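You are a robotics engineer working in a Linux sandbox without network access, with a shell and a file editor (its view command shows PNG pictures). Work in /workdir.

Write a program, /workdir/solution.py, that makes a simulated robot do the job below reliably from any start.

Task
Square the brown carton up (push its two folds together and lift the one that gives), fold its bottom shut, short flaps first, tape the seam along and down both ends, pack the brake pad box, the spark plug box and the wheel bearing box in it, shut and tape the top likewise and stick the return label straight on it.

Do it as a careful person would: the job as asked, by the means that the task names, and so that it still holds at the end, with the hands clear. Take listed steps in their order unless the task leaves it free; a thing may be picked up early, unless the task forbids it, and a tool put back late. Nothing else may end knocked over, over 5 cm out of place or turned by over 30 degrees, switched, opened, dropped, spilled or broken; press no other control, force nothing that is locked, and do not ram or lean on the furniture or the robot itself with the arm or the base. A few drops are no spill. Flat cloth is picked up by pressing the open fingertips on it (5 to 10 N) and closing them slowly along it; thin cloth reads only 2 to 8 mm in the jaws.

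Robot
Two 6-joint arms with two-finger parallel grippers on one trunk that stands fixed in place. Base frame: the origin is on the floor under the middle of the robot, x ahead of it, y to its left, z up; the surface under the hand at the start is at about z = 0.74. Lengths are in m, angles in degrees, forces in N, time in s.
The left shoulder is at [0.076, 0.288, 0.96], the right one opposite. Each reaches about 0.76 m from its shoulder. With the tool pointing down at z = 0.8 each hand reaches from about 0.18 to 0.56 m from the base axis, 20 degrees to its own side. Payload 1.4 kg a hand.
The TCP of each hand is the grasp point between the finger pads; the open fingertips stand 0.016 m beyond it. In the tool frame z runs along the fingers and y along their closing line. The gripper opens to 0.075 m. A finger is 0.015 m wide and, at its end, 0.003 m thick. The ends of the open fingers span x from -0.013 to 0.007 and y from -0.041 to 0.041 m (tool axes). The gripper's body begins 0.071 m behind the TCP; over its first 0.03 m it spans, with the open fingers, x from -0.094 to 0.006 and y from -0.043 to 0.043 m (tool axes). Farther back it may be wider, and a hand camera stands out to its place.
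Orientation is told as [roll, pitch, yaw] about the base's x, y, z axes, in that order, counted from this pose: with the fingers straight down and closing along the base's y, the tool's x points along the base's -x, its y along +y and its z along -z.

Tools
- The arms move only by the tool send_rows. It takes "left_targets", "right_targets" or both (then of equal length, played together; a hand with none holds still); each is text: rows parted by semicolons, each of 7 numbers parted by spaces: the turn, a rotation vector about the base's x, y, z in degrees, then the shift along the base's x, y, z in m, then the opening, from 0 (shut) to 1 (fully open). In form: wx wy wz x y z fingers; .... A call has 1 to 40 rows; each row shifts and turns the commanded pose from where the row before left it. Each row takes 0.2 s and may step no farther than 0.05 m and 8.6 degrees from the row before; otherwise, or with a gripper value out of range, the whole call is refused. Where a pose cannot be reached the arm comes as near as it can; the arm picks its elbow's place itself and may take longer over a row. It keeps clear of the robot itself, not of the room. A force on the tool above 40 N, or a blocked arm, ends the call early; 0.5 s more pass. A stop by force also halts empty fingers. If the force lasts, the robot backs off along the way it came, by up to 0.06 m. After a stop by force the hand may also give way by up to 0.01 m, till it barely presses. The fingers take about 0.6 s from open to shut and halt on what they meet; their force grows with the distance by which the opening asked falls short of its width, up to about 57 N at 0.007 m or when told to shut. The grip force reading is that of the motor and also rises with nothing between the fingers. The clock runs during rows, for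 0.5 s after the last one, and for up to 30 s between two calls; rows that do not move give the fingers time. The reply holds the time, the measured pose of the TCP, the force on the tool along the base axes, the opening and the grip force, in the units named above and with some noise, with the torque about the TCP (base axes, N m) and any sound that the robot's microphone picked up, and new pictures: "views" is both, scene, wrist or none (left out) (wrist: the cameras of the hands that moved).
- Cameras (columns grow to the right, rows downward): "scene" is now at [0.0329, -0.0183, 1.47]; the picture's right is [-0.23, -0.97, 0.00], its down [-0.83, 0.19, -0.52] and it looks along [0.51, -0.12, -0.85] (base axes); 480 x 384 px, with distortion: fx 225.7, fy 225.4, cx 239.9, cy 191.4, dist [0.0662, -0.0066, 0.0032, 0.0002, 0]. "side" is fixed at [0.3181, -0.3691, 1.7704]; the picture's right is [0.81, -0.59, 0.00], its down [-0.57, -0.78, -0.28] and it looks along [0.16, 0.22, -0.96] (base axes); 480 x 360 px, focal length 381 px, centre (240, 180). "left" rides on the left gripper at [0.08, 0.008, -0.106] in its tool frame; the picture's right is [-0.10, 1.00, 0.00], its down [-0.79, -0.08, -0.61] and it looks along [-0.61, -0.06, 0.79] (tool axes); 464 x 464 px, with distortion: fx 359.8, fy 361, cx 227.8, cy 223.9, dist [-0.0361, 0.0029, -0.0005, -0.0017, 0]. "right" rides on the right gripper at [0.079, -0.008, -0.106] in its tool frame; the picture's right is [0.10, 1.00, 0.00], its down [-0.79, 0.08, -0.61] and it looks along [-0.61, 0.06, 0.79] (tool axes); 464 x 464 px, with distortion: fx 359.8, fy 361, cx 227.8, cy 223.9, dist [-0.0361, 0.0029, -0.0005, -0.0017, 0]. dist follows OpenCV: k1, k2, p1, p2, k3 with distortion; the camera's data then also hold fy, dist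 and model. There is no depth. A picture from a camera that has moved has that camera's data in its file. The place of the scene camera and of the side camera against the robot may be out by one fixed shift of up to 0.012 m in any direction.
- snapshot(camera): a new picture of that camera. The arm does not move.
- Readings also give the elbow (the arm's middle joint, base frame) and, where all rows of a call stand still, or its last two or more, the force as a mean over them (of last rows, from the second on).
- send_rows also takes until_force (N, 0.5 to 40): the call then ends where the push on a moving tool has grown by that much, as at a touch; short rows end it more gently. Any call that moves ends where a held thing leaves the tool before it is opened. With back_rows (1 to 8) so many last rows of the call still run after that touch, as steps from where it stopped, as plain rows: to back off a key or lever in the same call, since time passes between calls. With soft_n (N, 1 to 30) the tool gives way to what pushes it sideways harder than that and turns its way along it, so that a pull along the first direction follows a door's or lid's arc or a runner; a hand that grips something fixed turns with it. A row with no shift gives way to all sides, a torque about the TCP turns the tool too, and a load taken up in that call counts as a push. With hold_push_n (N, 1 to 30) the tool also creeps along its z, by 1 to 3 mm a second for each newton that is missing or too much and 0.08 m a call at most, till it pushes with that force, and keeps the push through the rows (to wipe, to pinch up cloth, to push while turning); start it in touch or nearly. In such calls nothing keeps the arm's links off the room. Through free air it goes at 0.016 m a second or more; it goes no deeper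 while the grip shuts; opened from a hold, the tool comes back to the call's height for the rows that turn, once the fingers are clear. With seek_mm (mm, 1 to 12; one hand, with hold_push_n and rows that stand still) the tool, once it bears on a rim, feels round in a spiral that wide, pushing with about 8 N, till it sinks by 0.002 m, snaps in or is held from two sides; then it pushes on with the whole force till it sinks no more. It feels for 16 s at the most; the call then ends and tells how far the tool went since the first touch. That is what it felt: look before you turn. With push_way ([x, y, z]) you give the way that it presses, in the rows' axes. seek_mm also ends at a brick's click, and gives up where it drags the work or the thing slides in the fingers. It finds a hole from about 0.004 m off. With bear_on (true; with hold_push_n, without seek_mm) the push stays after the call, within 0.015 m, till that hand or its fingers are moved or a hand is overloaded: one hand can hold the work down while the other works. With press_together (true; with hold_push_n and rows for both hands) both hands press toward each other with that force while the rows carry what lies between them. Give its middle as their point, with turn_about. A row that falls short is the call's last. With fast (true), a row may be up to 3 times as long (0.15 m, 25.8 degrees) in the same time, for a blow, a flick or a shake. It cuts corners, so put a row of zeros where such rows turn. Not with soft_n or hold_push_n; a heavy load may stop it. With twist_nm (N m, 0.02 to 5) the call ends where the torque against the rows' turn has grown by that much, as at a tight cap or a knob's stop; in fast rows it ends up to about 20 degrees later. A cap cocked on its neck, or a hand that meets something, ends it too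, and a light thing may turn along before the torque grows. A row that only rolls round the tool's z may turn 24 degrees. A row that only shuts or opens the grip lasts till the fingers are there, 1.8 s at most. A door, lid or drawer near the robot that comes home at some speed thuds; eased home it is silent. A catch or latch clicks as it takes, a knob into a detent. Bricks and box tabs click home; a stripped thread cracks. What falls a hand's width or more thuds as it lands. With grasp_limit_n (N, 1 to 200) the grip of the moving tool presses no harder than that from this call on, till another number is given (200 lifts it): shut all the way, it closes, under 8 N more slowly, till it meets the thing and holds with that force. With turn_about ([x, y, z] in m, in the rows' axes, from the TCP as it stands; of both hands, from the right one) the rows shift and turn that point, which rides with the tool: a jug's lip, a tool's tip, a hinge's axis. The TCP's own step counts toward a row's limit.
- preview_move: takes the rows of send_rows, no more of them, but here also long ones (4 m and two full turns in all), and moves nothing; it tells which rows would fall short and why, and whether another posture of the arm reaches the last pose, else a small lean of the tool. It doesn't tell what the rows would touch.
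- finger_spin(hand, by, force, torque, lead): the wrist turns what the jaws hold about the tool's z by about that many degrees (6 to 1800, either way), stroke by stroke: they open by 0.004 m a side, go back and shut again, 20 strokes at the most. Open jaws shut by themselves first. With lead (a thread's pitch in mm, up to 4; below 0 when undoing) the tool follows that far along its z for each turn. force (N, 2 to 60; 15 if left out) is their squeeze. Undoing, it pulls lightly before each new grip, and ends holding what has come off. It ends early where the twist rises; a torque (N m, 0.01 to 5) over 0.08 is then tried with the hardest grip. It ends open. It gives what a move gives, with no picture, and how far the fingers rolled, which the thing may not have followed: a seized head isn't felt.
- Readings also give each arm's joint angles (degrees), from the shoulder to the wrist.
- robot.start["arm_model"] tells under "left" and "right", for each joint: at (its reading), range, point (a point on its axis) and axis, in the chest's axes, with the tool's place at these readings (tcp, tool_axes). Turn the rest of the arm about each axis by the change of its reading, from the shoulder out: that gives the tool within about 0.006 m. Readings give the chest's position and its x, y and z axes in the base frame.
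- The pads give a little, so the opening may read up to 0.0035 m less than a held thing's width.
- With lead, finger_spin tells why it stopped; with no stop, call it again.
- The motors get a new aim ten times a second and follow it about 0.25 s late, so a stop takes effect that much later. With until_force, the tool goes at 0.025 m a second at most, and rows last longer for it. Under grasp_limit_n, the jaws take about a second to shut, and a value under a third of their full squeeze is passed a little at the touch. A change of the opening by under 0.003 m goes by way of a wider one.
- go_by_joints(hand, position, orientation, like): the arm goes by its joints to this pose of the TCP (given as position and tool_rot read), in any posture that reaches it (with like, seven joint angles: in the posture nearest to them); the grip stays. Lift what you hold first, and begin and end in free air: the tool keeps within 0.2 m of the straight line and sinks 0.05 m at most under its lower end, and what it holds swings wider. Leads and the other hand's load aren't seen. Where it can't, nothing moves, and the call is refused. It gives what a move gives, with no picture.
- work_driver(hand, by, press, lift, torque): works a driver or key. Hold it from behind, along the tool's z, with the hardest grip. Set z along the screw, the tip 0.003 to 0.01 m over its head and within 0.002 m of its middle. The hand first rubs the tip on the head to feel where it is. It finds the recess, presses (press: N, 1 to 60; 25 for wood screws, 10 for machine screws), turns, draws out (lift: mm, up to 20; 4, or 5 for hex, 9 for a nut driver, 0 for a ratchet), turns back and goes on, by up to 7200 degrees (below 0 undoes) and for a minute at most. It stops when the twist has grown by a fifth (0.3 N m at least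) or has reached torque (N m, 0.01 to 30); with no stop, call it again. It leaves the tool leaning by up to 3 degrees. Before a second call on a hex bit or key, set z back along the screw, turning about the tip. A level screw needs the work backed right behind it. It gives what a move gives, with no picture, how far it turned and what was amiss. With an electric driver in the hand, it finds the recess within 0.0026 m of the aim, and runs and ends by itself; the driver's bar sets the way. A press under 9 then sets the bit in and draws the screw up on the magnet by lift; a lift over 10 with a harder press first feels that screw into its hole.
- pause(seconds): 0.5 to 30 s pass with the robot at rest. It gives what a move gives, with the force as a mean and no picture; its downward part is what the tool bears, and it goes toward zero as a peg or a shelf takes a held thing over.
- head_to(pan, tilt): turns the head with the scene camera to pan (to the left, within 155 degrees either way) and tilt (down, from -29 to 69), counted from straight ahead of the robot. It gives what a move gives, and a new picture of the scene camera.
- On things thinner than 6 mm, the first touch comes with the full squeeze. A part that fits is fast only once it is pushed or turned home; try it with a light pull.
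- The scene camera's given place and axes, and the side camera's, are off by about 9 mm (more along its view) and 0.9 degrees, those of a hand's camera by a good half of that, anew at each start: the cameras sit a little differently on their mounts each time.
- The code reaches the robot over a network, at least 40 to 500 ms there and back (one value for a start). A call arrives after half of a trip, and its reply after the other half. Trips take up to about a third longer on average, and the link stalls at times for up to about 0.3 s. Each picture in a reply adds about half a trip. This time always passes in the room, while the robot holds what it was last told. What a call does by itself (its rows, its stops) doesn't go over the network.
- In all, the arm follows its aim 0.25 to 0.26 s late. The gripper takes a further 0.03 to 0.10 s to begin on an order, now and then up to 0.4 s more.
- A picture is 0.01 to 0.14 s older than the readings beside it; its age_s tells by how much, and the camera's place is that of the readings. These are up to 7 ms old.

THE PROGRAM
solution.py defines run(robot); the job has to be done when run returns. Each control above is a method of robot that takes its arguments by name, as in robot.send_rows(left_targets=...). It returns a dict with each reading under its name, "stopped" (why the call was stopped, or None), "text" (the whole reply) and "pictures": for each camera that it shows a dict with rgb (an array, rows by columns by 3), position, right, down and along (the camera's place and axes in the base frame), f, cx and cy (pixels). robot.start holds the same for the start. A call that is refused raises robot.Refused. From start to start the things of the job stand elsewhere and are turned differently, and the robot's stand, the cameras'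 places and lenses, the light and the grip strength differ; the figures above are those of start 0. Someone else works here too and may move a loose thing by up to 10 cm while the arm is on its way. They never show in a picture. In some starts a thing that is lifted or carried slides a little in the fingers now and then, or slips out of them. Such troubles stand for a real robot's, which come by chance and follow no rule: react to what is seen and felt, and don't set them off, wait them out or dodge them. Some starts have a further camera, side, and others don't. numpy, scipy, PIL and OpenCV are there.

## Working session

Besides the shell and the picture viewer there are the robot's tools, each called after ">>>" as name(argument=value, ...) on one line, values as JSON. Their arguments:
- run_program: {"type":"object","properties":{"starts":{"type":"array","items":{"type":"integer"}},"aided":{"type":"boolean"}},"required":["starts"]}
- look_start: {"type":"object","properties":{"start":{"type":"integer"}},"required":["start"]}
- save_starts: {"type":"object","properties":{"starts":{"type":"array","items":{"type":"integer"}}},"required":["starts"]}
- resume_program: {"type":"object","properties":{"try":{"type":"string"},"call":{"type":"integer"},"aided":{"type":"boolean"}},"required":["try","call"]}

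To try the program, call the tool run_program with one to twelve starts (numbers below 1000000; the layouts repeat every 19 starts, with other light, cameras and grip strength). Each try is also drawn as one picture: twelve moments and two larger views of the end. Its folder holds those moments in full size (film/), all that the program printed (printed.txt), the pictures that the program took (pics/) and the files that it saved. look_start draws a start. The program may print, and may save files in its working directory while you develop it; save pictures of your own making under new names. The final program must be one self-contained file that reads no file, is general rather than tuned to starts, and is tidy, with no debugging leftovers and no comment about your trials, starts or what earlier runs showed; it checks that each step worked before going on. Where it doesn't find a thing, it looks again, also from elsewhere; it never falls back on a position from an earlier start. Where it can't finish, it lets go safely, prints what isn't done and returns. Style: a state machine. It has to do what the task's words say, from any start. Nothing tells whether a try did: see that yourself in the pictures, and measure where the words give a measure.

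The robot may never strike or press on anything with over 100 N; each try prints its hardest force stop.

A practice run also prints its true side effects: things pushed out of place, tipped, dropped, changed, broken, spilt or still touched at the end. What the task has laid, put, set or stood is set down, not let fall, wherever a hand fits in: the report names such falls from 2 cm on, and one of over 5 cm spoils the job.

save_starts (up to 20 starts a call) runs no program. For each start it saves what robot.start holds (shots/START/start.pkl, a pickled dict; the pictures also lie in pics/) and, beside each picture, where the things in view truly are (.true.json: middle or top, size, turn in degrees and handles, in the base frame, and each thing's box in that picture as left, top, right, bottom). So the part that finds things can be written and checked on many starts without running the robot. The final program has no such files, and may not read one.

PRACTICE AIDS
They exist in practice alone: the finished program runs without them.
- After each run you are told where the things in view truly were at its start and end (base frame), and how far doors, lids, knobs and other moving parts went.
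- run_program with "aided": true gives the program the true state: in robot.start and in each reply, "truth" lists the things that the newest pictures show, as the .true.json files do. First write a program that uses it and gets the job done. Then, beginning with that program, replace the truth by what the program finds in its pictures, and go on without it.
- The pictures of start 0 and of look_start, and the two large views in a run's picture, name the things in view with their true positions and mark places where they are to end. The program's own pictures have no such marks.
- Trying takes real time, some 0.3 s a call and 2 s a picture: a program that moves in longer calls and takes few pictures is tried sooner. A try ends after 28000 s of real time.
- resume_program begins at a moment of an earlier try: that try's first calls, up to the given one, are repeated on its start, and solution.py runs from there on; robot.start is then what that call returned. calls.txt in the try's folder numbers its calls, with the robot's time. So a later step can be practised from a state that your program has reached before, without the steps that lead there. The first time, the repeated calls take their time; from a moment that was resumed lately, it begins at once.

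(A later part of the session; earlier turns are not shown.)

```bash
cd /workdir; tail -c +29001 src/e_job.py | head -c 29000
```

```text
)}

        def on_flap(h, angle, force=0 * Z, gap=0.0):
            i, R, station, opening = job[h]
            finger = carton.touching(i, angle, R, 0.066, station) + gap * carton.flap_axes(i, angle)[1]
            return (*body.arms[h].pushing(behind(finger - 0.0375 * opening * R[:, 1], R), R, [(finger, force)]), opening)

        def straddling(height, force=0 * Z, gap=0.0, back=0.0):
            tip = carton.at(-0.085 - back, 0.03 - (WIDTH + CARD) / 2 - gap, HEIGHT / 2 - 0.004 + height)
            return (*body.bearing('right', tip, carton.end_on(1, 57), force), 0.8)

        def fold(h, brace, skew):
            angles, force, goal = np.arange(-20, 111, 2.0), 7.0, 0
            arc = np.array([on_flap(h, a)[0] for a in angles])
            for _ in range(14):
                reached = angles[np.argmin(np.linalg.norm(arc - body.pose(h)[0], axis=1))]
                if reached > 84:
                    return
                force = np.clip(force + 0.12 * (goal - reached), 2, 14)
                goal = min(92, max(goal, reached + 18))
                radial, normal = carton.flap_axes(job[h][0], goal - 8)
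                push = -force * normal - 2 * radial
                push += skew * (push @ across) * along
                body.follow({h: on_flap(h, goal, push), OTHER[h]: brace(-push * (1, 1, 0))}, step=0.015)
            raise Trouble('a long flap does not go down')

        self.approach({'right': straddling(0.04, gap=0.026, back=0.07), 'left': on_flap('left', carton.flaps[2], gap=0.025)})
        body.track([{'right': straddling(0.04, gap=0.026, back=back)} for back in (0.055, 0.03)], step=0.015)
        body.follow({'right': [straddling(0.025, -2 * Z, 0.02, 0.005), straddling(0, -5 * Z, 0.012), straddling(0, -5 * Z)],
                     'left': on_flap('left', carton.flaps[2])}, step=0.012)
        fold('left', lambda force: straddling(0, force - 5 * Z), 0.4)
        body.follow({'left': on_flap('left', 90, -11 * Z - 3 * across), 'right': straddling(0, gap=0.02)}, step=0.015)
        body.follow({'right': straddling(0.04, gap=0.026, back=0.075)}, step=0.02)
        carton.flaps[:3] = 92, 92, 90
        body.bring({'right': on_flap('right', carton.flaps[3], gap=0.025)}, self.everything())
        body.follow({'right': on_flap('right', carton.flaps[3])}, step=0.012)
        fold('right', lambda force: on_flap('left', 90, force - 12 * Z), 0)
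        body.follow({h: [on_flap(h, a) for a in (90, 70, 46)] + [on_flap(h, 46, gap=0.025)] for h in HANDS}, step=0.015)
        carton.flaps[2:] = 48, 48
        return 'take_gun' if min(self.see_carton().flaps[2:]) > 35 else 'fold_short'

    # ------------------------------------------------------------ states: taping

    def gun_holding(self, gun, force=0 * Z):
        """The command under which the gun in the right hand is at this pose and its roller exerts that force."""
        return self.body.upheld('right', compose(gun, self.grasp), [(gun[0] + gun[1] @ ROLLER, force)])

    def grasp_worth(self, guns, grasp):
        """For each list of gun poses, how well the right hand can have this grasp at all of them."""
        p, R = stacked([[compose(gun, grasp) for gun in way] for way in guns])
        return self.body.worth('right', p, R, [self.obstacles(without=['gun']) + [self.bulk()]] * p.shape[1], 0.75, margin=0.01)

    def pick_gun(self, grasp):
        body = self.body
        p, R = compose(self.gun, grasp)
        self.hover('right', [(p + 0.08 * Z + offset * R[:, 0], R) for offset in (0.02, 0)], 0.75)
        self.gun = self.eyes.gun_close_by(self.eyes.look('right'), self.gun)
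        self.gun_home = self.gun_home or self.gun
        p, R = compose(self.gun, grasp)
        body.track([{'right': (p + height * Z, R)} for height in (0.055, 0.04, 0.015, 0, 0)], step=0.02)
        body.grip('right', 0, grasp_limit_n=200, rest=1)
        if not 0.012 < body.width('right') < 0.035:
            raise Trouble('the hand missed the handle of the tape gun')
        self.grasp, self.gun_place, self.gun = grasp, self.gun, None
        body.hold('right', grasp, GUN_SPHERES, GUN_WEIGHT)
        body.follow({'right': [self.gun_holding((self.gun_place[0] + height * Z, self.gun_place[1])) for height in (0.0, 0.04)]}, step=0.015)

    def check_grasp(self):
        self.grasp = self.eyes.gun_in_hand(self.eyes.look('right'), self.grasp)
        self.body.hold('right', self.grasp, GUN_SPHERES, GUN_WEIGHT)

    def put_gun(self, gun):
        body = self.body
        body.travel('right', compose((gun[0] + 0.04 * Z, gun[1]), self.grasp), self.everything())
        with suppress(Unseen):
            self.check_grasp()
        body.follow({'right': [self.gun_holding((gun[0] + 0.01 * Z, gun[1])), compose((gun[0] - 0.004 * Z, gun[1]), self.grasp)]}, step=0.01)
        body.grip('right', 0.75)
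        body.forget_load('right')
        self.grasp, self.gun = None, gun
        body.shift({'right': 0.07 * Z}, step=0.02)

    def see_gun(self):
        self.overview('gun')
        return self.gun

    def move_gun(self, goal):
        grasps = [gun_grasp(pitch, backward) for backward in (False, True) for pitch in (20, 30, 10, 40)]
        self.pick_gun(max(grasps, key=lambda grasp: min(self.grasp_worth([[self.gun, goal]], grasp)[0], 0.8)))
        self.put_gun(goal)

    def gun_rest(self):
        """A place beside the work, and near its own, where the gun lies so that the hand can take it both ways round."""
        home, bulk = self.gun_home or self.gun, self.bulk()
        blocks = [self.things['stand'], self.work_area(0.47), bulk._replace(half=bulk.half + 0.03 * np.abs(bulk.axes[2]))]
        guns = [(vec(x, y, home[0][2]), yawed(toward)) for toward in range(35, 80, 8) for x in np.arange(0.33, 0.6, 0.03) for y in np.arange(-0.75, -0.45, 0.025)]
        worth = np.minimum(*(self.grasp_worth([[gun] for gun in guns], gun_grasp(20, backward)) for backward in (True, False)))
        for k, gun in enumerate(guns):
            spots = np.vstack([outline(block)[::2] for block in gun_blocks(gun)])
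            room = min(self.eyes.within_table(gun[0])[0] - 0.06, *(distance_to(spots, block).min() for block in blocks))
            worth[k] = min(worth[k], room / 0.025) - 1.5 * np.linalg.norm(gun[0] - home[0])
        print('   rest', guns[np.argmax(worth)][0].round(2), heading(guns[np.argmax(worth)][1][:, 0]), worth.max().round(2))  # DEV
        return guns[np.argmax(worth)]

    def take_gun(self):
        """Taping needs the hand's camera on the side of the gun's head; the wrist reaches that only once the gun is turned."""
        if not self.is_at('taping', 0.025, 5):
            return self.shift_carton('taping', 'take_gun')
        gun = self.see_gun()
        if self.grasp_worth([[gun]], gun_grasp(20, True))[0] < ENOUGH:
            self.move_gun(self.gun_rest())
            return 'take_gun'
        self.pick_gun(gun_grasp(20, True))
        return 'tape'

    def gun_at(self, station, height, lean, carton=None):
        """The gun with its roller over that station of the seam, at a height above the flaps."""
        carton = carton or self.carton
        return gun_rolling(carton.at(station, 0, TOP + height), carton.axes[:, 0], lean)

    def roll(self, station, height, lean, force=0 * Z, times=1):
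        """Move the roller toward a place, learning what the arm lags behind. Returns its station and height."""
        body, arm, gun = self.body, self.body.arms['right'], self.gun_at(station, height, lean)
        for _ in range(times):
            body.follow({'right': arm.chain(arm.angles(*self.gun_holding(gun, force))[0] + self.lag)[:2]}, step=0.012, swing=4)
            held = compose(body.pose('right'), invert(self.grasp))
            roller = held[0] + held[1] @ ROLLER
            miss = gun[0] + gun[1] @ ROLLER - roller
            give = unit(force) * (miss @ unit(force)) if force.any() else 0
            error = arm.angles(*compose((gun[0] - give, gun[1]), self.grasp))[0] - arm.angles(*body.pose('right'))[0]
            self.lag = self.lag + 0.6 * error * min(1, 0.012 / np.linalg.norm(miss - give + 1e-9))
            if np.linalg.norm(miss - give) < 0.005:
                break
        return (self.carton.axes.T @ (roller - self.carton.at(0, 0, TOP)))[[0, 2]]

    def roll_on_wall(self, station, heights, lean):
        """Roll over an end wall, and once more and harder unless the tape is heard to come off the roll. Returns the push."""
        inward, rips = -np.sign(station) * self.carton.axes[:, 0], self.body.sounds['rip']
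        for push in (6.5 * inward, 9 * inward):
            for share, height in [(0.3, heights[0]), (0.65, heights[0])] + [(1, height) for height in heights]:
                if abs(self.roll(station, height, lean, share * push)[0]) < abs(station) - 0.022:
                    raise Trouble('the carton gives way to the roller')
            if self.body.sounds['rip'] > rips:
                return push
            self.roll(1.08 * station, heights[0], lean, times=4)
        raise Trouble('no tape comes off the roll')

    def tape(self):
        """Roll up the right end wall and along half the seam, while the left hand holds both long flaps down."""
        body, carton = self.body, self.carton

        def on_seam(height, force, opening=0.5, back=0.0):
            return (*body.bearing('left', carton.at(0.08 + back, 0, TOP + height), carton.end_on(0, 43), -force * Z), opening)

        self.approach({'right': compose(self.gun_at(-0.175, -0.045, -20), self.grasp), 'left': on_seam(0.08, 0, 1)})
        raised = min(carton.flaps[2:]) < 75
        body.follow({'left': [on_seam(0.045, 4 * raised, 1), on_seam(0.02, 9 * raised, 1), on_seam(0.005, 13 * raised, 0.8), on_seam(0, 15)]}, step=0.012)
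        self.lag = np.zeros(6)
        self.check_grasp()
        self.roll(-0.165, -0.045, -20, times=5)
        self.roll(-0.15, -0.045, -20, times=2)
        push = self.roll_on_wall(-0.136, (-0.045, -0.036, -0.027, -0.018), -20)
        self.roll(-0.138, -0.01, -18, 0.3 * push)
        for way in ((-0.142, 0.008, -10), (-0.137, 0.018, 0), (-0.127, 0.022, 8), (-0.112, 0.02, 15)):
            self.roll(*way)
        self.check_grasp()
        for station in np.arange(-0.105, -0.02, 0.018):
            self.roll(station, ROLLER_RADIUS, 16, -7 * Z)
        carton.flaps = [90] * 4
        body.follow({'left': on_seam(0.03, 0, back=0.04)}, step=0.02)
        return 'tape_end'

    def pin(self, carton, grasp):
        """How the left hand best pins the carton down beside the seam while the gun passes: worth, fingertips and tool axes."""
        body, arm = self.body, self.body.arms['left']
        R = np.tile(leanings(range(20, 71, 10), range(-150, -59, 15), (0, 45, -45, 90, -90)), (3, 1, 1))
        tips = np.repeat([carton.at(station, -0.06, TOP) for station in (0.02, 0.055, 0.082)], len(R) // 3, 0)
        p = behind(tips, R)
        q, share = arm.yielding(p, R, [(tips, -PINNING * Z)])
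        worth = np.minimum(share, 2 * body.worth('left', p[:, None], R[:, None], [self.obstacles() + [carton.trunk()]], 0, margin=0.01))
        for way in ((0.03, 0.01, 32), (0.1, 0.01, 48), (0.148, 0, 60), (0.136, -0.052, 60)):
            other = compose(self.gun_at(*way, carton), grasp)
            gaps = [body.gaps('left', angles, [], 0, other)[0] for angles in (arm.angles(p, R)[0], q)]
            worth = np.min([worth, gaps[0][:, 14:].min(1) / 0.015, gaps[0][:, 38:].min(1) / 0.045, gaps[1][:, 38:].min(1) / 0.045], axis=0)
        k = np.argmax(worth - 0.5 * np.abs((tips - carton.centre) @ carton.axes[:, 0] - 0.06))
        print('   pin', worth[k].round(2), share[k].round(2), (carton.axes.T @ (tips[k] - carton.centre)).round(2), Rotation.from_matrix(R[k] @ DOWN).as_euler('ZYZ', degrees=True).round())  # DEV
        return worth[k], tips[k], R[k]

    def tape_end(self):
        """Roll on along the seam and down the left end wall, and tip the gun there till it cuts the tape."""
        body = self.body
        _, tip, R = self.pin(self.carton, self.grasp)
        body.bring({'left': (behind(tip + 0.03 * Z, R), R, 0)}, self.everything())
        body.track([{'left': (behind(tip + 0.015 * Z, R), R)}] * 2, step=0.015)
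        body.follow({'left': [body.bearing('left', tip, R, -force * Z) for force in (6, 14, PINNING)]}, step=0.015)
        self.check_grasp()
        for station, lean in ((-0.012, 22), (0.01, 28), (0.035, 32), (0.06, 36), (0.08, 42), (0.095, 46), (0.106, 50)):
            rise = self.roll(station, ROLLER_RADIUS, lean, -7 * Z)[1] - ROLLER_RADIUS
        for station, height, lean in ((0.12, 0.014, 53), (0.135, 0.014, 57), (0.147, 0.004, 60)):
            self.roll(station, rise + height, lean)
        self.check_grasp()
        self.roll(0.147, rise - 0.018, 60, times=6)
        push = self.roll_on_wall(0.136, rise - vec(0.018, 0.027, 0.036, 0.045, 0.052), 60)
        snaps = body.sounds['snap']
        for lean, share in ((52, 1), (43, 0.8), (34, 0.6)):
            self.roll(0.136, rise - 0.052, lean, share * push)
            if body.sounds['snap'] > snaps:
                break
        for way in ((0.15, -0.052, lean - 3), (0.165, -0.05, min(lean - 5, 35)), (0.185, -0.04, 27)):
            self.roll(*way)
        body.follow({'left': (behind(tip + 0.05 * Z, R), R)}, step=0.02)
        body.bring({'left': PARKED['left']}, self.everything())
        self.put_gun(self.gun_place)
        return 'check_tape'

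    def check_tape(self):
        """The tape has to lie on both long flaps and on both end walls."""
        carton, top = self.see_carton(), HEIGHT / 2 + CARD
        shares = [self.eyes.taped(self.eyes.look(), carton, np.array([carton.at(x, y, top) for x in np.linspace(-0.1, 0.1, 15) for y in (-0.007, 0.007)]))]
        for h in HANDS:
            wall = np.array([carton.at(SIDE[h] * (LENGTH / 2 + CARD), y, top - z) for z in (0.012, 0.018, 0.024, 0.03) for y in (-0.008, 0, 0.008)])
            shares.append(self.eyes.taped(self.look_at(h, wall.mean(0), -SIDE[h] * carton.axes[:, 0] - 0.5 * Z, 0.22), carton, wall))
        print('   tape', np.round(shares, 2))  # DEV
        if min(shares) < 0.7:
            raise Trouble('the tape does not lie all along the seam and down both ends')
        return 'turn_over' if self.face == 'bottom' else 'take_label'

    # ------------------------------------------------------------ states: turning over and packing

    def turn_over(self):
        """Tip the carton away from the robot twice, so that it stands on its taped bottom."""
        carton = self.carton
        if self.face == 'bottom':
            if not self.is_at('turning', 0.04, 10):
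                return self.shift_carton('turning', 'turn_over')
            carton = self.carton = Carton(carton.centre, carton.axes @ turn(180 * X), legs=False)
            self.face = 'top'
        if carton.axes[2, 2] > 0.5:
            return 'pack'
        if carton.axes[2, 2] < -0.5:
            self.carry(carton.settled(*self.places['turning'][:2], yawed(90) @ turn(-90 * X)))
        else:
            self.carry_by_flap(self.place('packing'))
        self.see_carton()
        return 'turn_over'

    def reach_for(self, name, leans, more=(), shift=0):
        """The best of a box's grasps with these leans: its worth, the tool's pose in the box's axes, and the box with those axes."""
        box, blocks = self.things[name], [block for block in self.everything() if block is not self.things[name]]
        ways = [(box_grasp(box, lean), turned) for lean in leans for turned in turnings(box)]
        p, R = stacked([[compose((box.centre + shift + height * Z, box.axes), grasp) for height in (0, 0.07)] for grasp, box in ways])
        worth = self.body.worth('left', p, R, [[*blocks, *more]] * 2, 1.0, margin=0.008)
        return worth.max(), *ways[np.argmax(worth > worth.max() - 0.1)]

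    def free_box(self, name):
        """Take a box to where it is out of the way and easy to take again. One that cannot be grasped is first drawn free."""
        box, (worth, *way) = self.things[name], self.reach_for(name, BOX_LEANS)
        if worth < ENOUGH:
            self.loosen('left', [box], box.centre + box.half[2] * Z, lambda shift: self.reach_for(name, BOX_LEANS, shift=shift)[0])
        else:
            self.pick_box(name, *way)
            self.set_aside(*self.held)
        self.overview(name)

    def pick_box(self, name, grasp, box):
        """Take a box with the left hand, looking again from close by."""
        body = self.body
        p, R = compose(box, grasp)
        self.hover('left', [(p + 0.08 * Z + offset * R[:, 0], R) for offset in (0.035, 0.018, 0)], 1)
        box = self.eyes.box_close_by(self.eyes.look('left'), name, box)
        p, R = compose(box, grasp)
        body.track([{'left': (p + height * Z, R)} for height in (0.055, 0.04, 0.018, 0.003, 0)], step=0.02)
        body.grip('left', 0, grasp_limit_n=35, rest=1)
        if abs(body.width('left') - 2 * box.half[1]) > 0.008:
            raise Trouble('the hand missed the %s box' % name)
        del self.things[name]
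        self.held = name, grasp, box
        body.hold('left', grasp, block_spheres(box.half), BOX_WEIGHT)
        body.track([{'left': (p + height * Z, R)} for height in (0.02, 0.045)], step=0.015)

    def set_aside(self, name, grasp, box):
        """Set the held box down on a free spot to the left of the work."""
        self.body.forget_load('left')
        spots = np.array([vec(x, y, box.centre[2]) for x in np.arange(0.24, 0.62, 0.02) for y in np.arange(0.08, 0.48, 0.02)])
        places = [Block(spot, yawed(degrees) @ box.axes, box.half) for spot in spots[self.eyes.within_table(spots) > 0.04] for degrees in range(-90, 91, 30)]
        blocks, outlines = self.everything() + [self.work_area(left=0.02)], np.array([outline(place)[::2] for place in places])
        room = np.min([distance_to(outlines, block).min(1) for block in blocks], axis=0)
        room = np.minimum(room, [self.eyes.within_table(points[::9]).min() + 0.045 for points in outlines])
        places, room = zip(*sorted(zip(places, room), key=lambda option: -option[1])[:600])

        def worth_of(grasp, half_turn):
            p, R = stacked([[compose((place.centre, place.axes @ yawed(half_turn)), grasp)] for place in places])
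            return self.body.worth('left', p, R, [blocks], 1.0, margin=0.008), p, R

        worth, p, R = worth_of(grasp, 0)
        again = np.maximum(*(worth_of(box_grasp(box, PACKING_LEAN), half_turn)[0] for half_turn in (0, 180)))
        worth = np.min([worth, again, np.array(room) / 0.07, 0 * worth + 0.9], axis=0)
        k = np.argmax(worth - 0.7 * np.linalg.norm(p[:, 0] - box.centre, axis=1) - 0.03 * np.abs(R[:, 0] - box.axes @ grasp[1]).sum((1, 2)))
        print('   aside', name, places[k].centre.round(3), worth[k].round(2))  # DEV
        self.body.hold('left', grasp, block_spheres(box.half), BOX_WEIGHT)
        self.lower_box([(p[k, 0] + height * Z, R[k, 0]) for height in (0.06, 0.035, 0.015, -0.002)], 2 * box.half[1])
        self.things[name] = standing(box.half, places[k])

    def lower_box(self, way, width):
        """Lower the held box along a way, let go of it at the end, and draw the hand back the same way."""
        body = self.body
        body.travel('left', way[0], self.everything())
        body.track([{'left': pose} for pose in way[:1] + way[:-1] + [(way[-1][0] + 0.006 * Z, way[-1][1])]], step=0.02)
        body.follow({'left': way[-1]}, step=0.006, rest=1)
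        body.grip('left', (width + 0.009) / 0.075)
        body.forget_load('left')
        self.held = None
        body.follow({'left': way[-2::-1]}, step=0.02)

    def pack(self):
        """Set the next box down toward the right end, where it leaves the left short flap room to swing in."""
        names = [name for name in BERTHS if name in self.things]
        if not names:
            return 'fold_short'
        if not self.is_at('packing', 0.03, 15):
            return self.shift_carton('packing', 'pack')
        body, carton, name = self.body, self.carton, names[0]
        worth, grasp, box = self.reach_for(name, [PACKING_LEAN])
        if worth < ENOUGH - 0.02 * self.visits['pack']:
            self.free_box(name)
            return 'pack'
        lane, floor, tilt = BERTHS[name]
        axes, opening = carton.axes @ turn(tilt * X), (2 * box.half[1] + 0.008) / 0.075
        berths = [compose((carton.at(station, lane, 0.008 - HEIGHT / 2 + floor + np.abs(axes[2]) @ box.half), axes), grasp) for station in (-0.025, -0.035, -0.045, -0.055)]
        worth = body.worth('left', *stacked([[pose] for pose in berths]), [self.everything()], opening, margin=0.008)
        print('   pack', name, np.round(worth, 2))  # DEV
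        self.pick_box(name, grasp, box)
        self.lower_box(body.climb('left', berths[np.argmax(worth)], self.everything(), TABLE + 0.235, opening)[::-1], 2 * box.half[1])
        self.see_carton()
        return 'pack'

    # ------------------------------------------------------------ states: the label

    def laying(self, station, height, pinch):
        """The left hand's pose when it holds the label over the carton, the label pointing to the right end."""
        R = label_pinch(self.carton.axes @ yawed(180), 30, *pinch[1:])
        return behind(self.carton.at(station, LABEL_LANE, HEIGHT / 2 + CARD + height), R), R

    def pinching(self, label, pinch, back=0.0, height=0.0):
        R = label_pinch(label.axes, *pinch)
        return behind(label.centre + label.axes @ vec(0.017 - LABEL[0] - back, 0, height - 0.002), R), R

    def best_pinch(self, label, blocks):
        """The worth of the best way to pinch the label and lay it on the carton, and its dip, skew and flip."""
        pinches = [(dip, skew, flip) for dip in (30, 35, 40, 45) for skew in (0, -10, 10, -20, 20, -30, 30, -40, 40) for flip in (1, -1)]
        ways = [[self.pinching(label, pinch, back) for back in (0, 0.05)] + [self.laying(station, 0.02, pinch) for station in (0.04, 0.1)] for pinch in pinches]
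        worth = self.body.worth('left', *stacked(ways), [blocks] * 2 + [self.everything()] * 2, 0.35, margin=0.008)
        return max((min(value, 0.7) - (pinch[0] - 30 + abs(pinch[1])) / 200, pinch) for value, pinch in zip(worth, pinches))

    def take_label(self):
        """Pinch the end of the label that juts out, and peel it off the feeder."""
        body, feeder = self.body, self.things['feeder']
        x, y, toward = self.places['taping']
        beside = self.carton.settled(x, y, yawed(toward)).blocks()
        cramped = self.best_pinch(label_on(feeder), self.obstacles() + beside)[0] < self.best_pinch(label_on(feeder), self.obstacles())[0] - 0.11
        self.places.setdefault('labelling', (x, y - 0.07 * cramped, toward))
        if not self.is_at('labelling', 0.04, 20):
            return self.shift_carton('labelling', 'take_label')
        label = self.eyes.label_close_by(self.look_at('left', label_on(feeder).centre, 0.4 * feeder.axes[:, 0] - Z, 0.22), feeder)
        worth, self.pinch = self.best_pinch(label, self.everything())
        self.pinch = globals().get('PINCH', self.pinch)  # DEV
        print('   label', self.pinch, round(worth, 2), cramped, label.centre - label_on(feeder).centre)  # DEV
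        self.approach({'left': (*self.pinching(label, self.pinch, 0.055), 0.35)}, [feeder._replace(half=0.85 * FEEDER)])
        lag = body.track([{'left': self.pinching(label, self.pinch, back)} for back in (0.045, 0.04, 0.03, 0.015, 0, 0)], step=0.015)
        body.grip('left', 0, grasp_limit_n=200, rest=2)
        peeling = ((0.005, 0.005), (0.012, 0.015), (0.025, 0.03), (0.04, 0.05), (0.06, 0.08), (0.07, 0.11))
        body.track([{'left': self.pinching(label, self.pinch, *way)} for way in peeling], loads=lag, step=0.01)
        if body.width('left') < 0.00015:
            raise Trouble('the hand missed the label')
        body.load['left'] = np.array([(0, 0, 0.05, 0.04), (0, 0, 0.1, 0.04)])
        return 'stick_label'

    def stick_label(self):
        """Lay the label beside the seam from its free end on, press that end, let go of the other, and dab it all down."""
        body, carton, top = self.body, self.carton, HEIGHT / 2 + CARD
        R = self.best_axes('right', leanings((30, 40, 20), heading(carton.axes[:, 0]) + vec(0, -20, -40, 20), (0, 90, -90)),
                           [carton.at(station, LABEL_LANE, top + 0.005) for station in (-0.045, 0.045)], self.obstacles(), 0.5)

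        def laying(station, height):
            return {'left': self.laying(station, height, self.pinch)}

        def dabbing(station, height, force=0.0):
            return (*body.bearing('right', carton.at(station, LABEL_LANE, top + height), R, -force * Z), 0.5)

        self.approach({**laying(0.012, 0.12), 'right': dabbing(-0.11, 0.08)})
        body.forget_load('left')
        lowering = ((0.012, 0.1), (0.012, 0.085), (0.012, 0.07), (0.015, 0.06), (0.024, 0.045), (0.031, 0.03), (0.036, 0.015), (0.038, 0.006))
        lag = body.track([laying(*way) for way in lowering], step=0.01)
        for station in (-0.045, -0.02):
            body.follow({'right': [dabbing(station, 0.025), dabbing(station, 0, 8)]}, step=0.01, rest=1)
        body.grip('left', 0.15, rest=1)
        body.track([laying(*way) for way in ((0.05, 0.008), (0.065, 0.01), (0.08, 0.015), (0.11, 0.03), (0.14, 0.06))], loads=lag, step=0.01)
        body.bring({'left': PARKED['left']}, self.everything())
        for last, station in ((-0.02, 0.005), (0.005, 0.028), (0.028, 0.047)):
            body.follow({'right': [dabbing(last, 0.02), dabbing(station, 0.02), dabbing(station, 0, 8)]}, step=0.01, rest=1)
        body.follow({'right': dabbing(0.047, 0.05)}, step=0.02)
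        return 'check_label'

    def check_label(self):
        carton = self.see_carton()
        label = self.eyes.label_on_carton(self.eyes.look(), carton, LABEL_LANE)
        print('The label lies %.0f degrees off the seam.' % wrap(heading(label.axes[:, 0]) - heading(carton.axes[:, 0]), 180))
        return 'return_gun'

    def return_gun(self):
        gun, home = self.see_gun(), self.gun_home
        if np.linalg.norm(gun[0] + gun[1] @ GUN_MIDDLE - home[0] - home[1] @ GUN_MIDDLE) < 0.025 and np.linalg.norm(turn_of(gun[1] @ home[1].T)) < 15:
            return 'done'
        self.move_gun(home)
        return 'return_gun'

    # ------------------------------------------------------------ the machine

    def step(self, state):
        """Run one state. A trouble leads to recovery, and a state that keeps failing leads to giving up."""
        self.visits[state] += 1
        if self.visits[state] > MOST_VISITS or self.failures[state] > MOST_FAILURES:
            return 'give_up'
        try:
            return getattr(self, state)()
        except Trouble as trouble:
            print('Trouble in %s: %s.' % (state, trouble))
            self.failures[state] += 1
            if state != 'recover':
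                self.interrupted = state
            return 'recover'

    def withdraw(self):
        """Get the hands out of what they were doing, and set down what they still hold."""
        body = self.body
        if self.grasp and body.width('right') < 0.01:
            self.grasp, self.gun = None, self.gun_place
            body.forget_load('right')
        if self.held and body.width('left') < 0.02:
            self.things[self.held[0]], self.held = self.held[2], None
            body.forget_load('left')
        body.follow({h: body.pose(h) for h in HANDS}, step=0.015)
        for h, holding in zip(HANDS, (self.held, self.grasp)):
            if not holding and body.opening[h] < 0.1 and body.width(h) > 0.0002:
                body.grip(h, 0.8, grasp_limit_n=200)
            body.back_out(h, self.everything())
        if self.grasp:
            self.put_gun(self.gun_place)
        if self.held:
            self.set_aside(*self.held)
        self.park()
        for h in HANDS:
            body.settle(h)

    def recover(self):
        self.withdraw()
        if self.carton:
            self.see_carton()
        elif self.work_x:
            self.see_blank()
        return {'square': 'straighten', 'tape': 'take_gun', 'tape_end': 'check_tape', 'check_tape': 'take_gun', 'stick_label': 'take_label'}.get(self.interrupted, self.interrupted)

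    def give_up(self):
        with suppress(Trouble):
            self.withdraw()
        print('Not done: everything from the step "%s" on, at the %s of the carton.' % (self.interrupted, self.face))
        return 'done'


def run(robot):
    body = Body(robot)
    job, state = Job(body, Eyes(body)), 'survey'
    while state != 'done':
        state = job.step(state)
```

```bash
cd /workdir; cat src/b_body.py src/c_model.py
```

```text
class Trouble(Exception):
    """A step did not work."""


class NoWay(Trouble):
    """No collision-free way was found."""


TABLE = 0.74
DECK, MAST, HEAD = (Block(vec(*centre), np.eye(3), vec(*half)) for centre, half in (
    ((-0.04, 0, 0.7), (0.206, 0.42, 0.165)), ((-0.06, 0, 1.2), (0.045, 0.04, 0.35)), ((-0.01, 0, 1.43), (0.09, 0.09, 0.12))))
FIXTURES = [Block(vec(0.5, 0, TABLE - 0.2), np.eye(3), vec(1, 2, 0.2)), DECK, MAST, HEAD]


class Body:
    """The robot's calls, the commanded poses that persist between them, and moves that keep clear of things."""

    def __init__(self, robot):
        self.robot = robot
        self.reading = robot.start
        self.arms = {h: Arm(robot.start['arm_model'][h], np.array(robot.start['chest position'])) for h in HANDS}
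        self.aim = {h: self.pose(h) for h in HANDS}
        self.opening = {h: 1.0 for h in HANDS}
        self.load = {h: np.zeros((0, 4)) for h in HANDS}
        self.weight = {h: 0.0 for h in HANDS}
        self.sounds = Counter()
        self.random = np.random.default_rng(0)

    def call(self, name, **arguments):
        try:
            reply = getattr(self.robot, name)(**arguments)
        except self.robot.Refused as refusal:
            raise Trouble('a call was refused: %s' % refusal)
        self.reading = {**self.reading, **reply}
        self.sounds.update(re.findall(r'\w+', ' '.join(re.findall(r'heard:(.*)', reply['text']))))
        return reply

    def read_pose(self, h):
        return np.array(self.reading[h + '_position']), tool(*self.reading[h + '_tool_rot'])

    def pose(self, h):
        return self.arms[h].true(self.read_pose(h))

    def calibrate(self, h, errors):
        told = self.arms[h].told(self.aim[h])
        self.arms[h].calibrate(errors)
        self.aim[h] = self.arms[h].true(told)

    def force(self, h):
        return np.array(self.reading[h + '_ft_force'])

    def width(self, h):
        return self.reading[h + '_opening']

    def follow(self, paths, step=0.04, swing=8.0, rest=0, **options):
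        """Send the hands through lists of poses, side by side. A third entry in a pose sets the opening."""
        paths = {h: [path] if isinstance(path, tuple) else list(path) for h, path in paths.items()}
        rows, aims = {h: [] for h in paths}, {h: [] for h in paths}
        now, opening = {h: self.arms[h].told(self.aim[h]) for h in paths}, dict(self.opening)
        for i in range(max(map(len, paths.values()))):
            goals = {h: path[min(i, len(path) - 1)] for h, path in paths.items()}
            goals = {h: self.arms[h].told(self.arms[h].eased(*goal[:2])) + goal[2:] for h, goal in goals.items()}
            moves = {h: (turn_of(goals[h][1] @ now[h][1].T), goals[h][0] - now[h][0]) for h in paths}
            count = max(1, *(math.ceil(max(np.linalg.norm(w) / swing, np.linalg.norm(d) / step)) for w, d in moves.values()))
            for h, (w, d) in moves.items():
                opening[h] = goals[h][2] if len(goals[h]) > 2 else opening[h]
                rows[h] += [np.r_[w / count, d / count, opening[h]]] * count
                aims[h] += [(now[h][0] + d * k / count, turn(w * k / count) @ now[h][1]) for k in range(1, count + 1)]
                now[h] = goals[h][:2]
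        for h in paths:
            rows[h] += [np.r_[np.zeros(6), opening[h]]] * rest
            aims[h] += aims[h][-1:] * rest
        total = len(next(iter(rows.values())))
        for first in range(0, total, 40):
            last = min(first + 40, total)
            text = {h + '_targets': ';'.join(' '.join('%.6f' % v for v in row) for row in rows[h][first:last]) for h in paths}
            reply = self.call('send_rows', views='none', **text, **options)
            shortfalls = re.findall(r'short by ([\d.]+) m and ([\d.]+) degrees', reply['text'])
            cut_short = reply['stopped'] or any(float(far) > 0.005 or float(angle) > 5 for far, angle in shortfalls)
            for h in paths:
                self.aim[h] = self.pose(h) if cut_short else self.arms[h].true(aims[h][last - 1])
                self.opening[h] = rows[h][last - 1][6]
            if cut_short:
                raise Trouble('a move was cut short: %s' % (reply['stopped'] or 'out of reach'))

    def track(self, ways, limit=15.0, gain=0.8, loads=None, **options):
        """Follow poses one by one, adding to each command what the soft arms lagged behind the one before."""
        lag = {h: np.zeros(6) for h in ways[0]} if loads is None else loads
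        for way in ways:
            goal = {h: self.arms[h].angles(*way[h][:2])[0] for h in way}
            self.follow({h: (*self.arms[h].chain(goal[h] + lag[h])[:2], *way[h][2:]) for h in way}, **options)
            for h in way:
                lag[h] = lag[h] + gain * (goal[h] - self.arms[h].angles(*self.pose(h))[0])
                lag[h] *= min(1.0, limit / max(np.linalg.norm(self.force(h)), 1.0))
        return lag

    def lags(self, poses, distance):
        return any(np.linalg.norm(self.pose(h)[0] - pose[0]) > distance for h, pose in poses.items())

    def grip(self, h, opening, **options):
        self.follow({h: (*self.aim[h], opening)}, **options)

    def shift(self, moves, **options):
        self.follow({h: (self.aim[h][0] + d, self.aim[h][1]) for h, d in moves.items()}, **options)

    def hold(self, h, grasp, spheres, weight):
        """Note that a hand holds a thing: the tool's pose and covering spheres, both in the thing's axes."""
        origin, axes = invert(grasp)
        self.load[h], self.weight[h] = np.c_[origin + spheres[:, :3] @ axes.T, spheres[:, 3]], weight

    def forget_load(self, h):
        self.load[h], self.weight[h] = np.zeros((0, 4)), 0.0

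    def upheld(self, h, pose, loads=()):
        """The command under which a hand rests at a pose while it bears what it holds and exerts these loads."""
        if not self.weight[h]:
            return pose
        p, R = pose[:2]
        return self.arms[h].pushing(p, R, [(p + R @ self.load[h][:, :3].mean(0), self.weight[h] * Z), *loads]) + tuple(pose[2:])

    def cover(self, h, opening=None):
        return np.vstack([hand_spheres(self.opening[h] if opening is None else opening), self.load[h]])

    def gaps(self, h, q, blocks, opening=None, other=None):
        """For joint angles q, each sphere's gap to the blocks and to the other arm, and the spheres' centres."""
        centres, radii = self.arms[h].spheres(q, self.cover(h, opening))
        gap = np.min([distance_to(centres, block) for block in blocks + FIXTURES], axis=0)
        gap[..., -2:] = 1.0
        if other is not False:
            arm = self.arms[OTHER[h]]
            spots, sizes = arm.spheres(arm.angles(*(other or self.pose(OTHER[h])))[0], self.cover(OTHER[h]))
            large = sizes > 0.0135
            large[:2] = True
            square = (centres ** 2).sum(-1)[..., None] + (spots[large] ** 2).sum(-1) - 2 * centres @ spots[large].T
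            gap = np.minimum(gap, (np.sqrt(np.maximum(square, 0)) - sizes[large]).min(-1) - 0.01)
        return gap - radii, centres

    def route(self, h, start, goal, blocks, margin=0.025):
        """Joint angles along a way from start to goal that keeps off the blocks."""
        arm = self.arms[h]
        ends = np.array([arm.angles(*start)[0], arm.angles(*goal)[0]])
        end_gaps, end_centres = self.gaps(h, ends, blocks)
        low, high = np.minimum(arm.limits[:, 0] + 0.1, ends.min(0)), np.maximum(arm.limits[:, 1] - 0.1, ends.max(0))
        low[2], low[4], high[4] = min(0.4, ends[:, 2].min()), min(-1.3, ends[:, 4].min()), max(1.3, ends[:, 4].max())

        def ways(vias, count):
            knots = np.concatenate([np.tile(ends[0], (len(vias), 1, 1)), vias, np.tile(ends[1], (len(vias), 1, 1))], 1)
            k = np.arange(1, count + 1)[:, None] / count
            return np.concatenate([knots[:, i, None] * (1 - k) + knots[:, i + 1, None] * k for i in range(3)], 1)

        def rate(vias, count=9):
            q = ways(vias, count)
            gap, centres = self.gaps(h, q, blocks)
            near = [end_gaps[i] + 0.25 * np.linalg.norm(centres - end_centres[i], axis=-1) for i in (0, 1)]
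            lack = np.maximum(np.minimum(margin, np.minimum(*near)) - gap, 0).max(-1)
            length = np.linalg.norm(np.diff(q, axis=1, prepend=np.tile(ends[0], (len(q), 1, 1))) * [1, 1, 1, .5, .5, .3], axis=-1)
            return length.sum(1) + 150 * lack.max(1) + 300 * lack.mean(1), lack.max(1)

        straight = ends[0] + vec(1 / 3, 2 / 3)[:, None] * (ends[1] - ends[0])
        best = straight
        if rate(best[None], 16)[1][0] > 0.003:
            lifts = [vec(0, -a, -b, 0, 0, 0) for a in (0.1, 0.3, 0.6) for b in (-0.3, 0, 0.25, 0.5)]
            pool = np.array([base + lift for base in (straight, ends) for lift in lifts] + [straight])
            for spread in (0.4, 0.3, 0.2, 0.15, 0.1, 0.07, 0.05, 0.03):
                pool = np.clip(pool, low, high)
                elite = pool[np.argsort(rate(pool)[0])[:4]]
                best = elite[0]
                if spread < 0.15 and rate(best[None], 16)[1][0] < 0.003:
                    break
                noise = self.random.normal(0, spread, (36, 2, 6)) * (self.random.random((36, 2, 6)) < 0.5)
                pool = np.concatenate([elite, np.repeat(elite, 9, 0) + noise])
            if rate(best[None], 16)[1][0] > 0.7 * margin:
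                raise NoWay('no free way for the %s hand' % h)
        return np.vstack([ends[0], ways(best[None], 30)[0]])

    def travel(self, h, goal, blocks, step=0.045, swing=8.0):
        """Take one hand to a pose through free air; out of a narrow place and into one, by way of the air above it."""
        ascent, descent = [self.pose(h) if self.weight[h] else self.aim[h]], [goal[:2]]
        try:
            q = self.route(h, ascent[0], descent[0], blocks)
        except NoWay:
            ascent, descent = (self.climb(h, end, blocks, min(end[0][2] + 0.07, TABLE + 0.24), None) for end in ascent + descent)
            q = self.route(h, ascent[-1], descent[-1], blocks)
        p, R = self.arms[h].chain(q)[:2]
        cost = np.maximum(np.linalg.norm(np.diff(p, axis=0), axis=1) / step,
                          np.linalg.norm(turn_of(R[1:] @ R[:-1].transpose(0, 2, 1)), axis=1) / swing)
        marks, spent = [], 0
        for i, c in enumerate(cost):
            if spent + c > 1:
                marks.append(i)
                spent = 0
            spent += c
        way = ascent[1:] + [(p[i], R[i]) for i in marks] + descent[:0:-1] + [goal]
        self.follow({h: [self.upheld(h, pose) for pose in way]}, step=step * 1.08, swing=swing * 1.06)

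    def climb(self, h, pose, blocks, height, opening):
        """Poses that lead up out of a narrow place, each with the most room that is to be had near the one below."""
        arm, way = self.arms[h], [pose]
        while way[-1][0][2] < height:
            change = np.zeros(6)
            for spread in (1, 0.6, 0.3, 0.15):
                trials = np.vstack([change, change + self.random.normal(0, spread, (100, 6)) * (1, 1, 0, 1, 1, 1)])
                p, R = way[-1][0] + 0.03 * Z + 0.008 * trials[:, :3], turn(4 * trials[:, 3:]) @ way[-1][1]
                gap = self.gaps(h, arm.angles(p, R)[0], blocks, opening, False)[0].min(-1)
                merit = np.minimum(gap, 0.025) + 0.003 * np.minimum(arm.room(p, R) - 6, 0) - 0.001 * (trials ** 2).sum(1)
                change = trials[np.argmax(merit)]
            way.append((p[np.argmax(merit)], R[np.argmax(merit)]))
        return way

    def back_out(self, h, blocks):
        """Draw a hand that is near to things back along its fingers, and up into free air."""
        p, R = self.aim[h]
        spots = np.array([p, p + 0.015 * Z - 0.03 * R[:, 2], p + 0.03 * Z - 0.012 * R[:, 2]])
        gaps = self.gaps(h, self.arms[h].angles(spots, np.array([R] * 3))[0], blocks, None, False)[0].min(1)
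        if gaps[0] < 0.015:
            start = spots[1 if gaps[1] > min(gaps[2], 0.005) - 0.005 else 2], R
            self.follow({h: self.climb(h, start, blocks, min(start[0][2] + 0.12, TABLE + 0.3), None)}, step=0.012, swing=4)

    def settle(self, h):
        """Make the robot's commanded pose the one that is noted here, for stops can part the two."""
        p, R = self.arms[h].told(self.aim[h])
        self.call('go_by_joints', hand=h, position=p.tolist(), orientation=Rotation.from_matrix(R @ DOWN).as_euler('xyz', degrees=True).tolist())

    def worth(self, h, p, R, scenes, opening=None, others=None, margin=0.015, touching=True):
        """How good each way (first axis) through poses (second axis) is: 1 for ample room, below 0 for none.

        scenes holds the blocks at each pose. Fingers that are touching need less room toward their tips.
        """
        room = self.arms[h].room(p, R).min(-1)
        worth = np.minimum(room / 10, 1.0) - 5 * (room < 2)
        able = np.nonzero(room >= 2)[0]
        for k, blocks in enumerate(scenes if len(able) else []):
            q = self.arms[h].angles(p[able, k], R[able, k])[0]
            gap = self.gaps(h, q, blocks, opening, others[k] if others else False)[0]
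            need = np.full(gap.shape[-1], margin)
            if touching:
                gap[:, :4] = 1.0
                need[4:26] = np.minimum(margin, 0.15 * (TIP - hand_spheres(0)[4:26, 2]))
            worth[able] = np.minimum(worth[able], (gap / need).min(-1))
        return worth

    def bearing(self, h, tip, R, force):
        """The command under which the fingertips rest at tip and exert that force."""
        return self.arms[h].pushing(behind(tip, R), R, [(tip, force)])

    def tip(self, h):
        p, R = self.pose(h)
        return p + TIP * R[:, 2]

    def bring(self, goals, blocks):
        """Take the hands to their poses one after the other, setting the opening first."""
        for order in (list(goals), list(goals)[::-1]):
            try:
                for h in order:
                    if len(goals[h]) > 2 and abs(goals[h][2] - self.opening[h]) > 0.01:
                        self.opening[h] = goals[h][2]
                    if np.linalg.norm(goals[h][0] - self.aim[h][0]) + np.abs(goals[h][1] - self.aim[h][1]).sum() > 1e-3:
                        self.travel(h, goals[h], blocks)
                return
            except NoWay as trouble:
                failure = trouble
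        raise failure


def side_by_side(ways):
    """A list of poses for each hand, from a list of moments that each hold a pose for each hand."""
    return {h: [way[h] for way in ways] for h in ways[0]}


def leaning(toward, tilt, spin=0):
    return leanings([tilt], [toward], [spin])[0]


def leanings(tilts, headings, spins):
    """Tool axes for each tilt from straight down, toward each heading, with each spin about the fingers."""
    grid = np.array(np.meshgrid(headings, tilts, spins, indexing='ij')).reshape(3, -1).T
    return Rotation.from_euler('ZYZ', grid * [1, -1, 1], degrees=True).as_matrix() @ DOWN


# ---------------------------------------------------------------- the carton

LENGTH, WIDTH, HEIGHT, FLAP, CARD = 0.24, 0.17, 0.101, 0.085, 0.004
TOP = HEIGHT / 2 + 0.003


class Carton:
    """The squared carton. Its axes run along the seam, across it, and toward the end that is worked on."""

    def __init__(self, centre, axes, flaps=(0, 0, 0, 0), legs=True):
        self.centre, self.axes, self.flaps, self.legs = centre, axes, list(flaps), legs

    def at(self, *local):
        return self.centre + self.axes @ vec(*local)

    def hinge(self, i):
        """Middle of a flap's hinge, the way out from its wall, and half its length; 0 and 1 are the short flaps."""
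        sign, long = 1 - 2 * (i % 2), i > 1
        out = sign * self.axes[:, int(long)]
        middle = self.centre + out * (WIDTH if long else LENGTH) / 2 + self.axes[:, 2] * (HEIGHT / 2 - (0 if long else CARD))
        return middle, out, (LENGTH if long else WIDTH - 2 * CARD) / 2

    def flap_axes(self, i, angle):
        """The way from hinge to edge of a flap that is folded by angle, and the normal of its outer face."""
        out, up, a = self.hinge(i)[1], self.axes[:, 2], math.radians(angle)
        return up * math.cos(a) - out * math.sin(a), out * math.cos(a) + up * math.sin(a)

    def flap_block(self, i, angle):
        middle, _, half = self.hinge(i)
        along, normal = self.flap_axes(i, angle)
        return Block(middle + along * FLAP / 2, np.column_stack([along, normal, np.cross(along, normal)]), vec(FLAP / 2, CARD / 2, half))

    def trunk(self):
        legs = FLAP if self.legs else 0
        return Block(self.at(0, 0, -legs / 2), self.axes, vec(LENGTH + CARD, WIDTH + CARD, HEIGHT + CARD + legs) / 2)

    def walls(self):
        _, _, half = self.trunk()
        depth = self.trunk().centre
        return [Block(depth + s * self.axes[:, k] * (half[k] - CARD / 2), self.axes, np.where(np.arange(3) == k, CARD / 2, half))
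                for k in (0, 1) for s in (1, -1)]

    def blocks(self, hollow=False, without=()):
        flaps = [self.flap_block(i, a) for i, a in enumerate(self.flaps) if i not in without]
        return flaps + (self.walls() if hollow else [self.trunk()])

    def plates(self, shear=0.0):
        """The flaps, walls and legs or floor as the cameras see them, with the end walls out of square by shear."""
        up, ends, flaps, rest = self.axes[:, 2], self.axes @ yawed(shear), [], []
        for i, angle in enumerate(np.radians(self.flaps)):
            sign, span, drop = 1 - 2 * (i % 2), LENGTH if i > 1 else WIDTH, HEIGHT / 2 - CARD * (i < 2)
            out = sign * (self.axes[:, 1] if i > 1 else ends[:, 0])
            middle = self.centre + sign * (ends[:, 1] * WIDTH if i > 1 else self.axes[:, 0] * LENGTH) / 2
            wall = np.column_stack([up, out, np.cross(up, out)])
            flap, half = wall @ yawed(-math.degrees(angle)), vec(FLAP, CARD, span - 2 * CARD) / 2
            flaps.append(Block(middle + up * drop + flap @ (half * (1, 1, 0)), flap, half))
            rest.append(Block(middle + out * CARD / 2, wall, vec(HEIGHT, CARD, span) / 2))
            rest += [Block(middle + out * CARD / 2 - up * (drop + FLAP / 2), wall, half)] * self.legs
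        return flaps + rest + [Block(self.at(0, 0, -HEIGHT / 2), self.axes, vec(LENGTH, WIDTH, CARD) / 2)] * (not self.legs)

    def hull(self):
        """One block round all of it."""
        rise = FLAP * math.cos(math.radians(min(min(self.flaps), 90)))
        centre, axes, half = self.trunk()
        return Block(centre + axes[:, 2] * rise / 2, axes, half + Z * rise / 2)

    def moved(self, centre, axes):
        return Carton(centre, axes, self.flaps, self.legs)

    def settled(self, x, y, axes):
        """The carton with these axes, resting on the table at (x, y)."""
        trial = self.moved(vec(x, y, 0), axes)
        centre, _, half = trial.hull()
        return self.moved(vec(x, y, TABLE - centre[2] + np.abs(axes[2]) @ half), axes)

    def way_to(self, goal, count, lift):
        """Poses on the way to goal that stay that far above the table."""
        swing, way = turn_of(goal.axes @ self.axes.T), []
        for k in np.linspace(0, 1, count):
            low = self.settled(*(self.centre + k * (goal.centre - self.centre))[:2], turn(k * swing) @ self.axes)
            way.append(low.moved(low.centre + lift * Z, low.axes))
        return [self] + way + [goal]

    def touching(self, i, angle, R, radius, station=0.0):
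        """Where the fingertips are when fingers with axes R lie against the outer face of a flap."""
        along, normal = self.flap_axes(i, angle)
        outline = (FINGER_OUTLINE - TIP * Z) @ R.T
        standoff = np.where(radius + outline @ along <= FLAP, CARD / 2 - outline @ normal, -1).max()
        return self.hinge(i)[0] + station * self.axes[:, int(i < 2)] + radius * along + standoff * normal

    def end_on(self, i, tilt):
        """Tool axes that lean in over an end wall, with the jaws across the seam."""
        out = self.hinge(i)[1]
        z = -Z * math.cos(math.radians(tilt)) - out * math.sin(math.radians(tilt))
        y = np.cross(out, Z)
        return np.column_stack([np.cross(y, z), y, z])


def finger_outline():
    """Points along the edges of the shut fingers, in tool axes."""
    z, knots = np.linspace(TIP, -0.06, 26), [-TIP, 0.002, 0.018, 0.035, 0.06]
    back = np.interp(-z, knots, [-0.010, -0.021, -0.038, -0.056, -0.086])
    thick = np.interp(-z, knots, [0.003, 0.008, 0.013, 0.021, 0.036])
    return np.vstack([np.column_stack([x + 0 * z, s * k * thick, z]) for x, k in ((back, 0.8), (0.006, 1)) for s in (1, -1)])


FINGER_OUTLINE = finger_outline()
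Blank = namedtuple('Blank', 'fold axes angle')
Blank.__doc__ = """The carton before it is square: the middle of its left fold on the table, axes with x from the right
fold to the left one, and the angle by which its narrow walls have risen."""


def blank_block(blank):
    lean, rise = WIDTH * math.cos(math.radians(blank.angle)), WIDTH * math.sin(math.radians(blank.angle)) + 0.008
    left, right = max(0, -lean), -LENGTH - max(0, lean)
    return Block(blank.fold + blank.axes @ vec((left + right) / 2, 0, rise / 2), blank.axes, vec(left - right, HEIGHT + 2 * FLAP, rise) / 2)


def blank_plates(blank):
    """The four walls, each with its flaps."""
    rising = blank.axes @ turn(blank.angle * Y)
    low, rise = blank.fold + CARD / 2 * Z, -WIDTH * rising[:, 0]
    along, over = -LENGTH * blank.axes[:, 0], CARD * rising[:, 2] * math.cos(math.radians(blank.angle))
    wide, narrow = vec(LENGTH, HEIGHT + 2 * FLAP + 0.002, CARD) / 2, vec(WIDTH, HEIGHT + 2 * FLAP - 0.006, CARD) / 2
    return [Block(low + along / 2, blank.axes, wide), Block(low + along + rise / 2, rising, narrow),
            Block(low + over + rise / 2, rising, narrow), Block(low + over + rise + along / 2, blank.axes, wide)]


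def nudged(pose, x):
    """A pose shifted by x[0] and x[1] on the table and turned by x[2] degrees."""
    return pose[0] + vec(x[0], x[1], 0), yawed(x[2]) @ pose[1]


# ---------------------------------------------------------------- the other things

BOXES = {'spark': vec(0.09, 0.048, 0.026) / 2, 'brake': vec(0.105, 0.054, 0.034) / 2, 'bearing': vec(0.054, 0.054, 0.024) / 2}
FEEDER, LABEL, STAND = vec(0.118, 0.12, 0.075) / 2, vec(0.114, 0.076, 0.0004) / 2, vec(0.193, 0.42, 0.265) / 2


def standing(half, pose):
    """The block of that size that stands on the table at a pose."""
    return Block(vec(pose[0][0], pose[0][1], TABLE + half[2]), pose[1], half)


def turnings(box):
    """A box with each of the axes whose y the jaws can span."""
    quarter = Block(box.centre, box.axes @ yawed(90), box.half[[1, 0, 2]])
    return [block._replace(axes=block.axes @ yawed(angle)) for block in (box, quarter) if block.half[1] < 0.03 for angle in (0, 180)]


def box_grasp(box, lean):
    """The tool's pose in a box's axes; it leans toward their -x."""
    R = leaning(180, lean)
    return behind((0.008 - box.half[2]) * Z, R), R


def label_on(feeder):
    """The label on its feeder; it juts out toward the feeder's -x."""
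    return Block(feeder.centre + feeder.axes @ vec(-0.026, 0, FEEDER[2]), feeder.axes, LABEL)


def label_pinch(axes, dip, skew, flip):
    """Tool axes with the jaws above and below a label that runs along the x of these axes and dips by that angle."""
    return axes @ turn(dip * Y) @ yawed(skew) @ np.column_stack([flip * Y, flip * Z, X])


def sheet_on(stand, depth=0.002):
    """The leaflet that leans on its stand, as a slab that reaches that far back."""
    axes = stand.axes @ turn(25 * Y)
    return Block(stand.centre - 0.03 * stand.axes[:, 0] + depth / 2 * axes[:, 0], axes, vec(depth / 2, STAND[1], 0.146))


ROLLER, ROLLER_RADIUS, GUN_MIDDLE, GUN_WEIGHT = vec(0.103, -0.058, 0), 0.01, vec(-0.0365, -0.0085, 0), 3.6
GUN_SPHERES = np.array([(0.03 * math.cos(a), 0.03 * math.sin(a), 0, 0.033) for a in np.arange(6) * math.pi / 3]
                       + [(0.105, -0.058, w, 0.013) for w in (-0.015, 0.015)] + [(0.07, -0.035, 0, 0.028)]
                       + [(u, -0.027, 0, 0.017) for u in (-0.12, -0.145, -0.172)])


def gun_blocks(gun):
    """A gun's pose is its hub, and axes with x from the handle to the head and z along the hub."""
    return [Block(gun[0] + gun[1] @ vec(0.03, -0.005, 0), gun[1], vec(0.087, 0.062, 0.029)),
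            Block(gun[0] + gun[1] @ vec(-0.124, -0.027, 0), gun[1], vec(0.064, 0.011, 0.017))]


def disc(centre, axes, radius, half_height, sides):
    """Blocks that make up a regular prism."""
    half = vec(radius, radius * math.tan(math.pi / sides), half_height)
    return [Block(centre, axes @ yawed(angle), half) for angle in np.arange(0, 180, 360 / sides)]


def gun_handle(gun):
    return Block(gun[0] + gun[1] @ vec(-0.124, -0.027, 0), gun[1], vec(0.064, 0.0095, 0.015))


def gun_red_parts(gun):
    """The handle and the upper cap of the hub, as the gun lies on either side."""
    return [gun_handle(gun)] + disc(gun[0] + 0.024 * Z, gun[1], 0.0365, 0.001, 12)


def gun_grasp(pitch, backward):
    """The tool's pose in the gun's axes."""
    return vec(-0.09, -0.027, -0.004), tool(0, -pitch, 0) @ yawed(180 * backward)


def gun_rolling(roller, way, lean):
    """The gun upright on its roller, its handle leaning by that many degrees along the way."""
    along = -Z * math.cos(math.radians(lean)) - way * math.sin(math.radians(lean))
    hub = np.cross(Z, way)
    axes = np.column_stack([along, np.cross(hub, along), hub])
    return roller - axes @ ROLLER, axes
```

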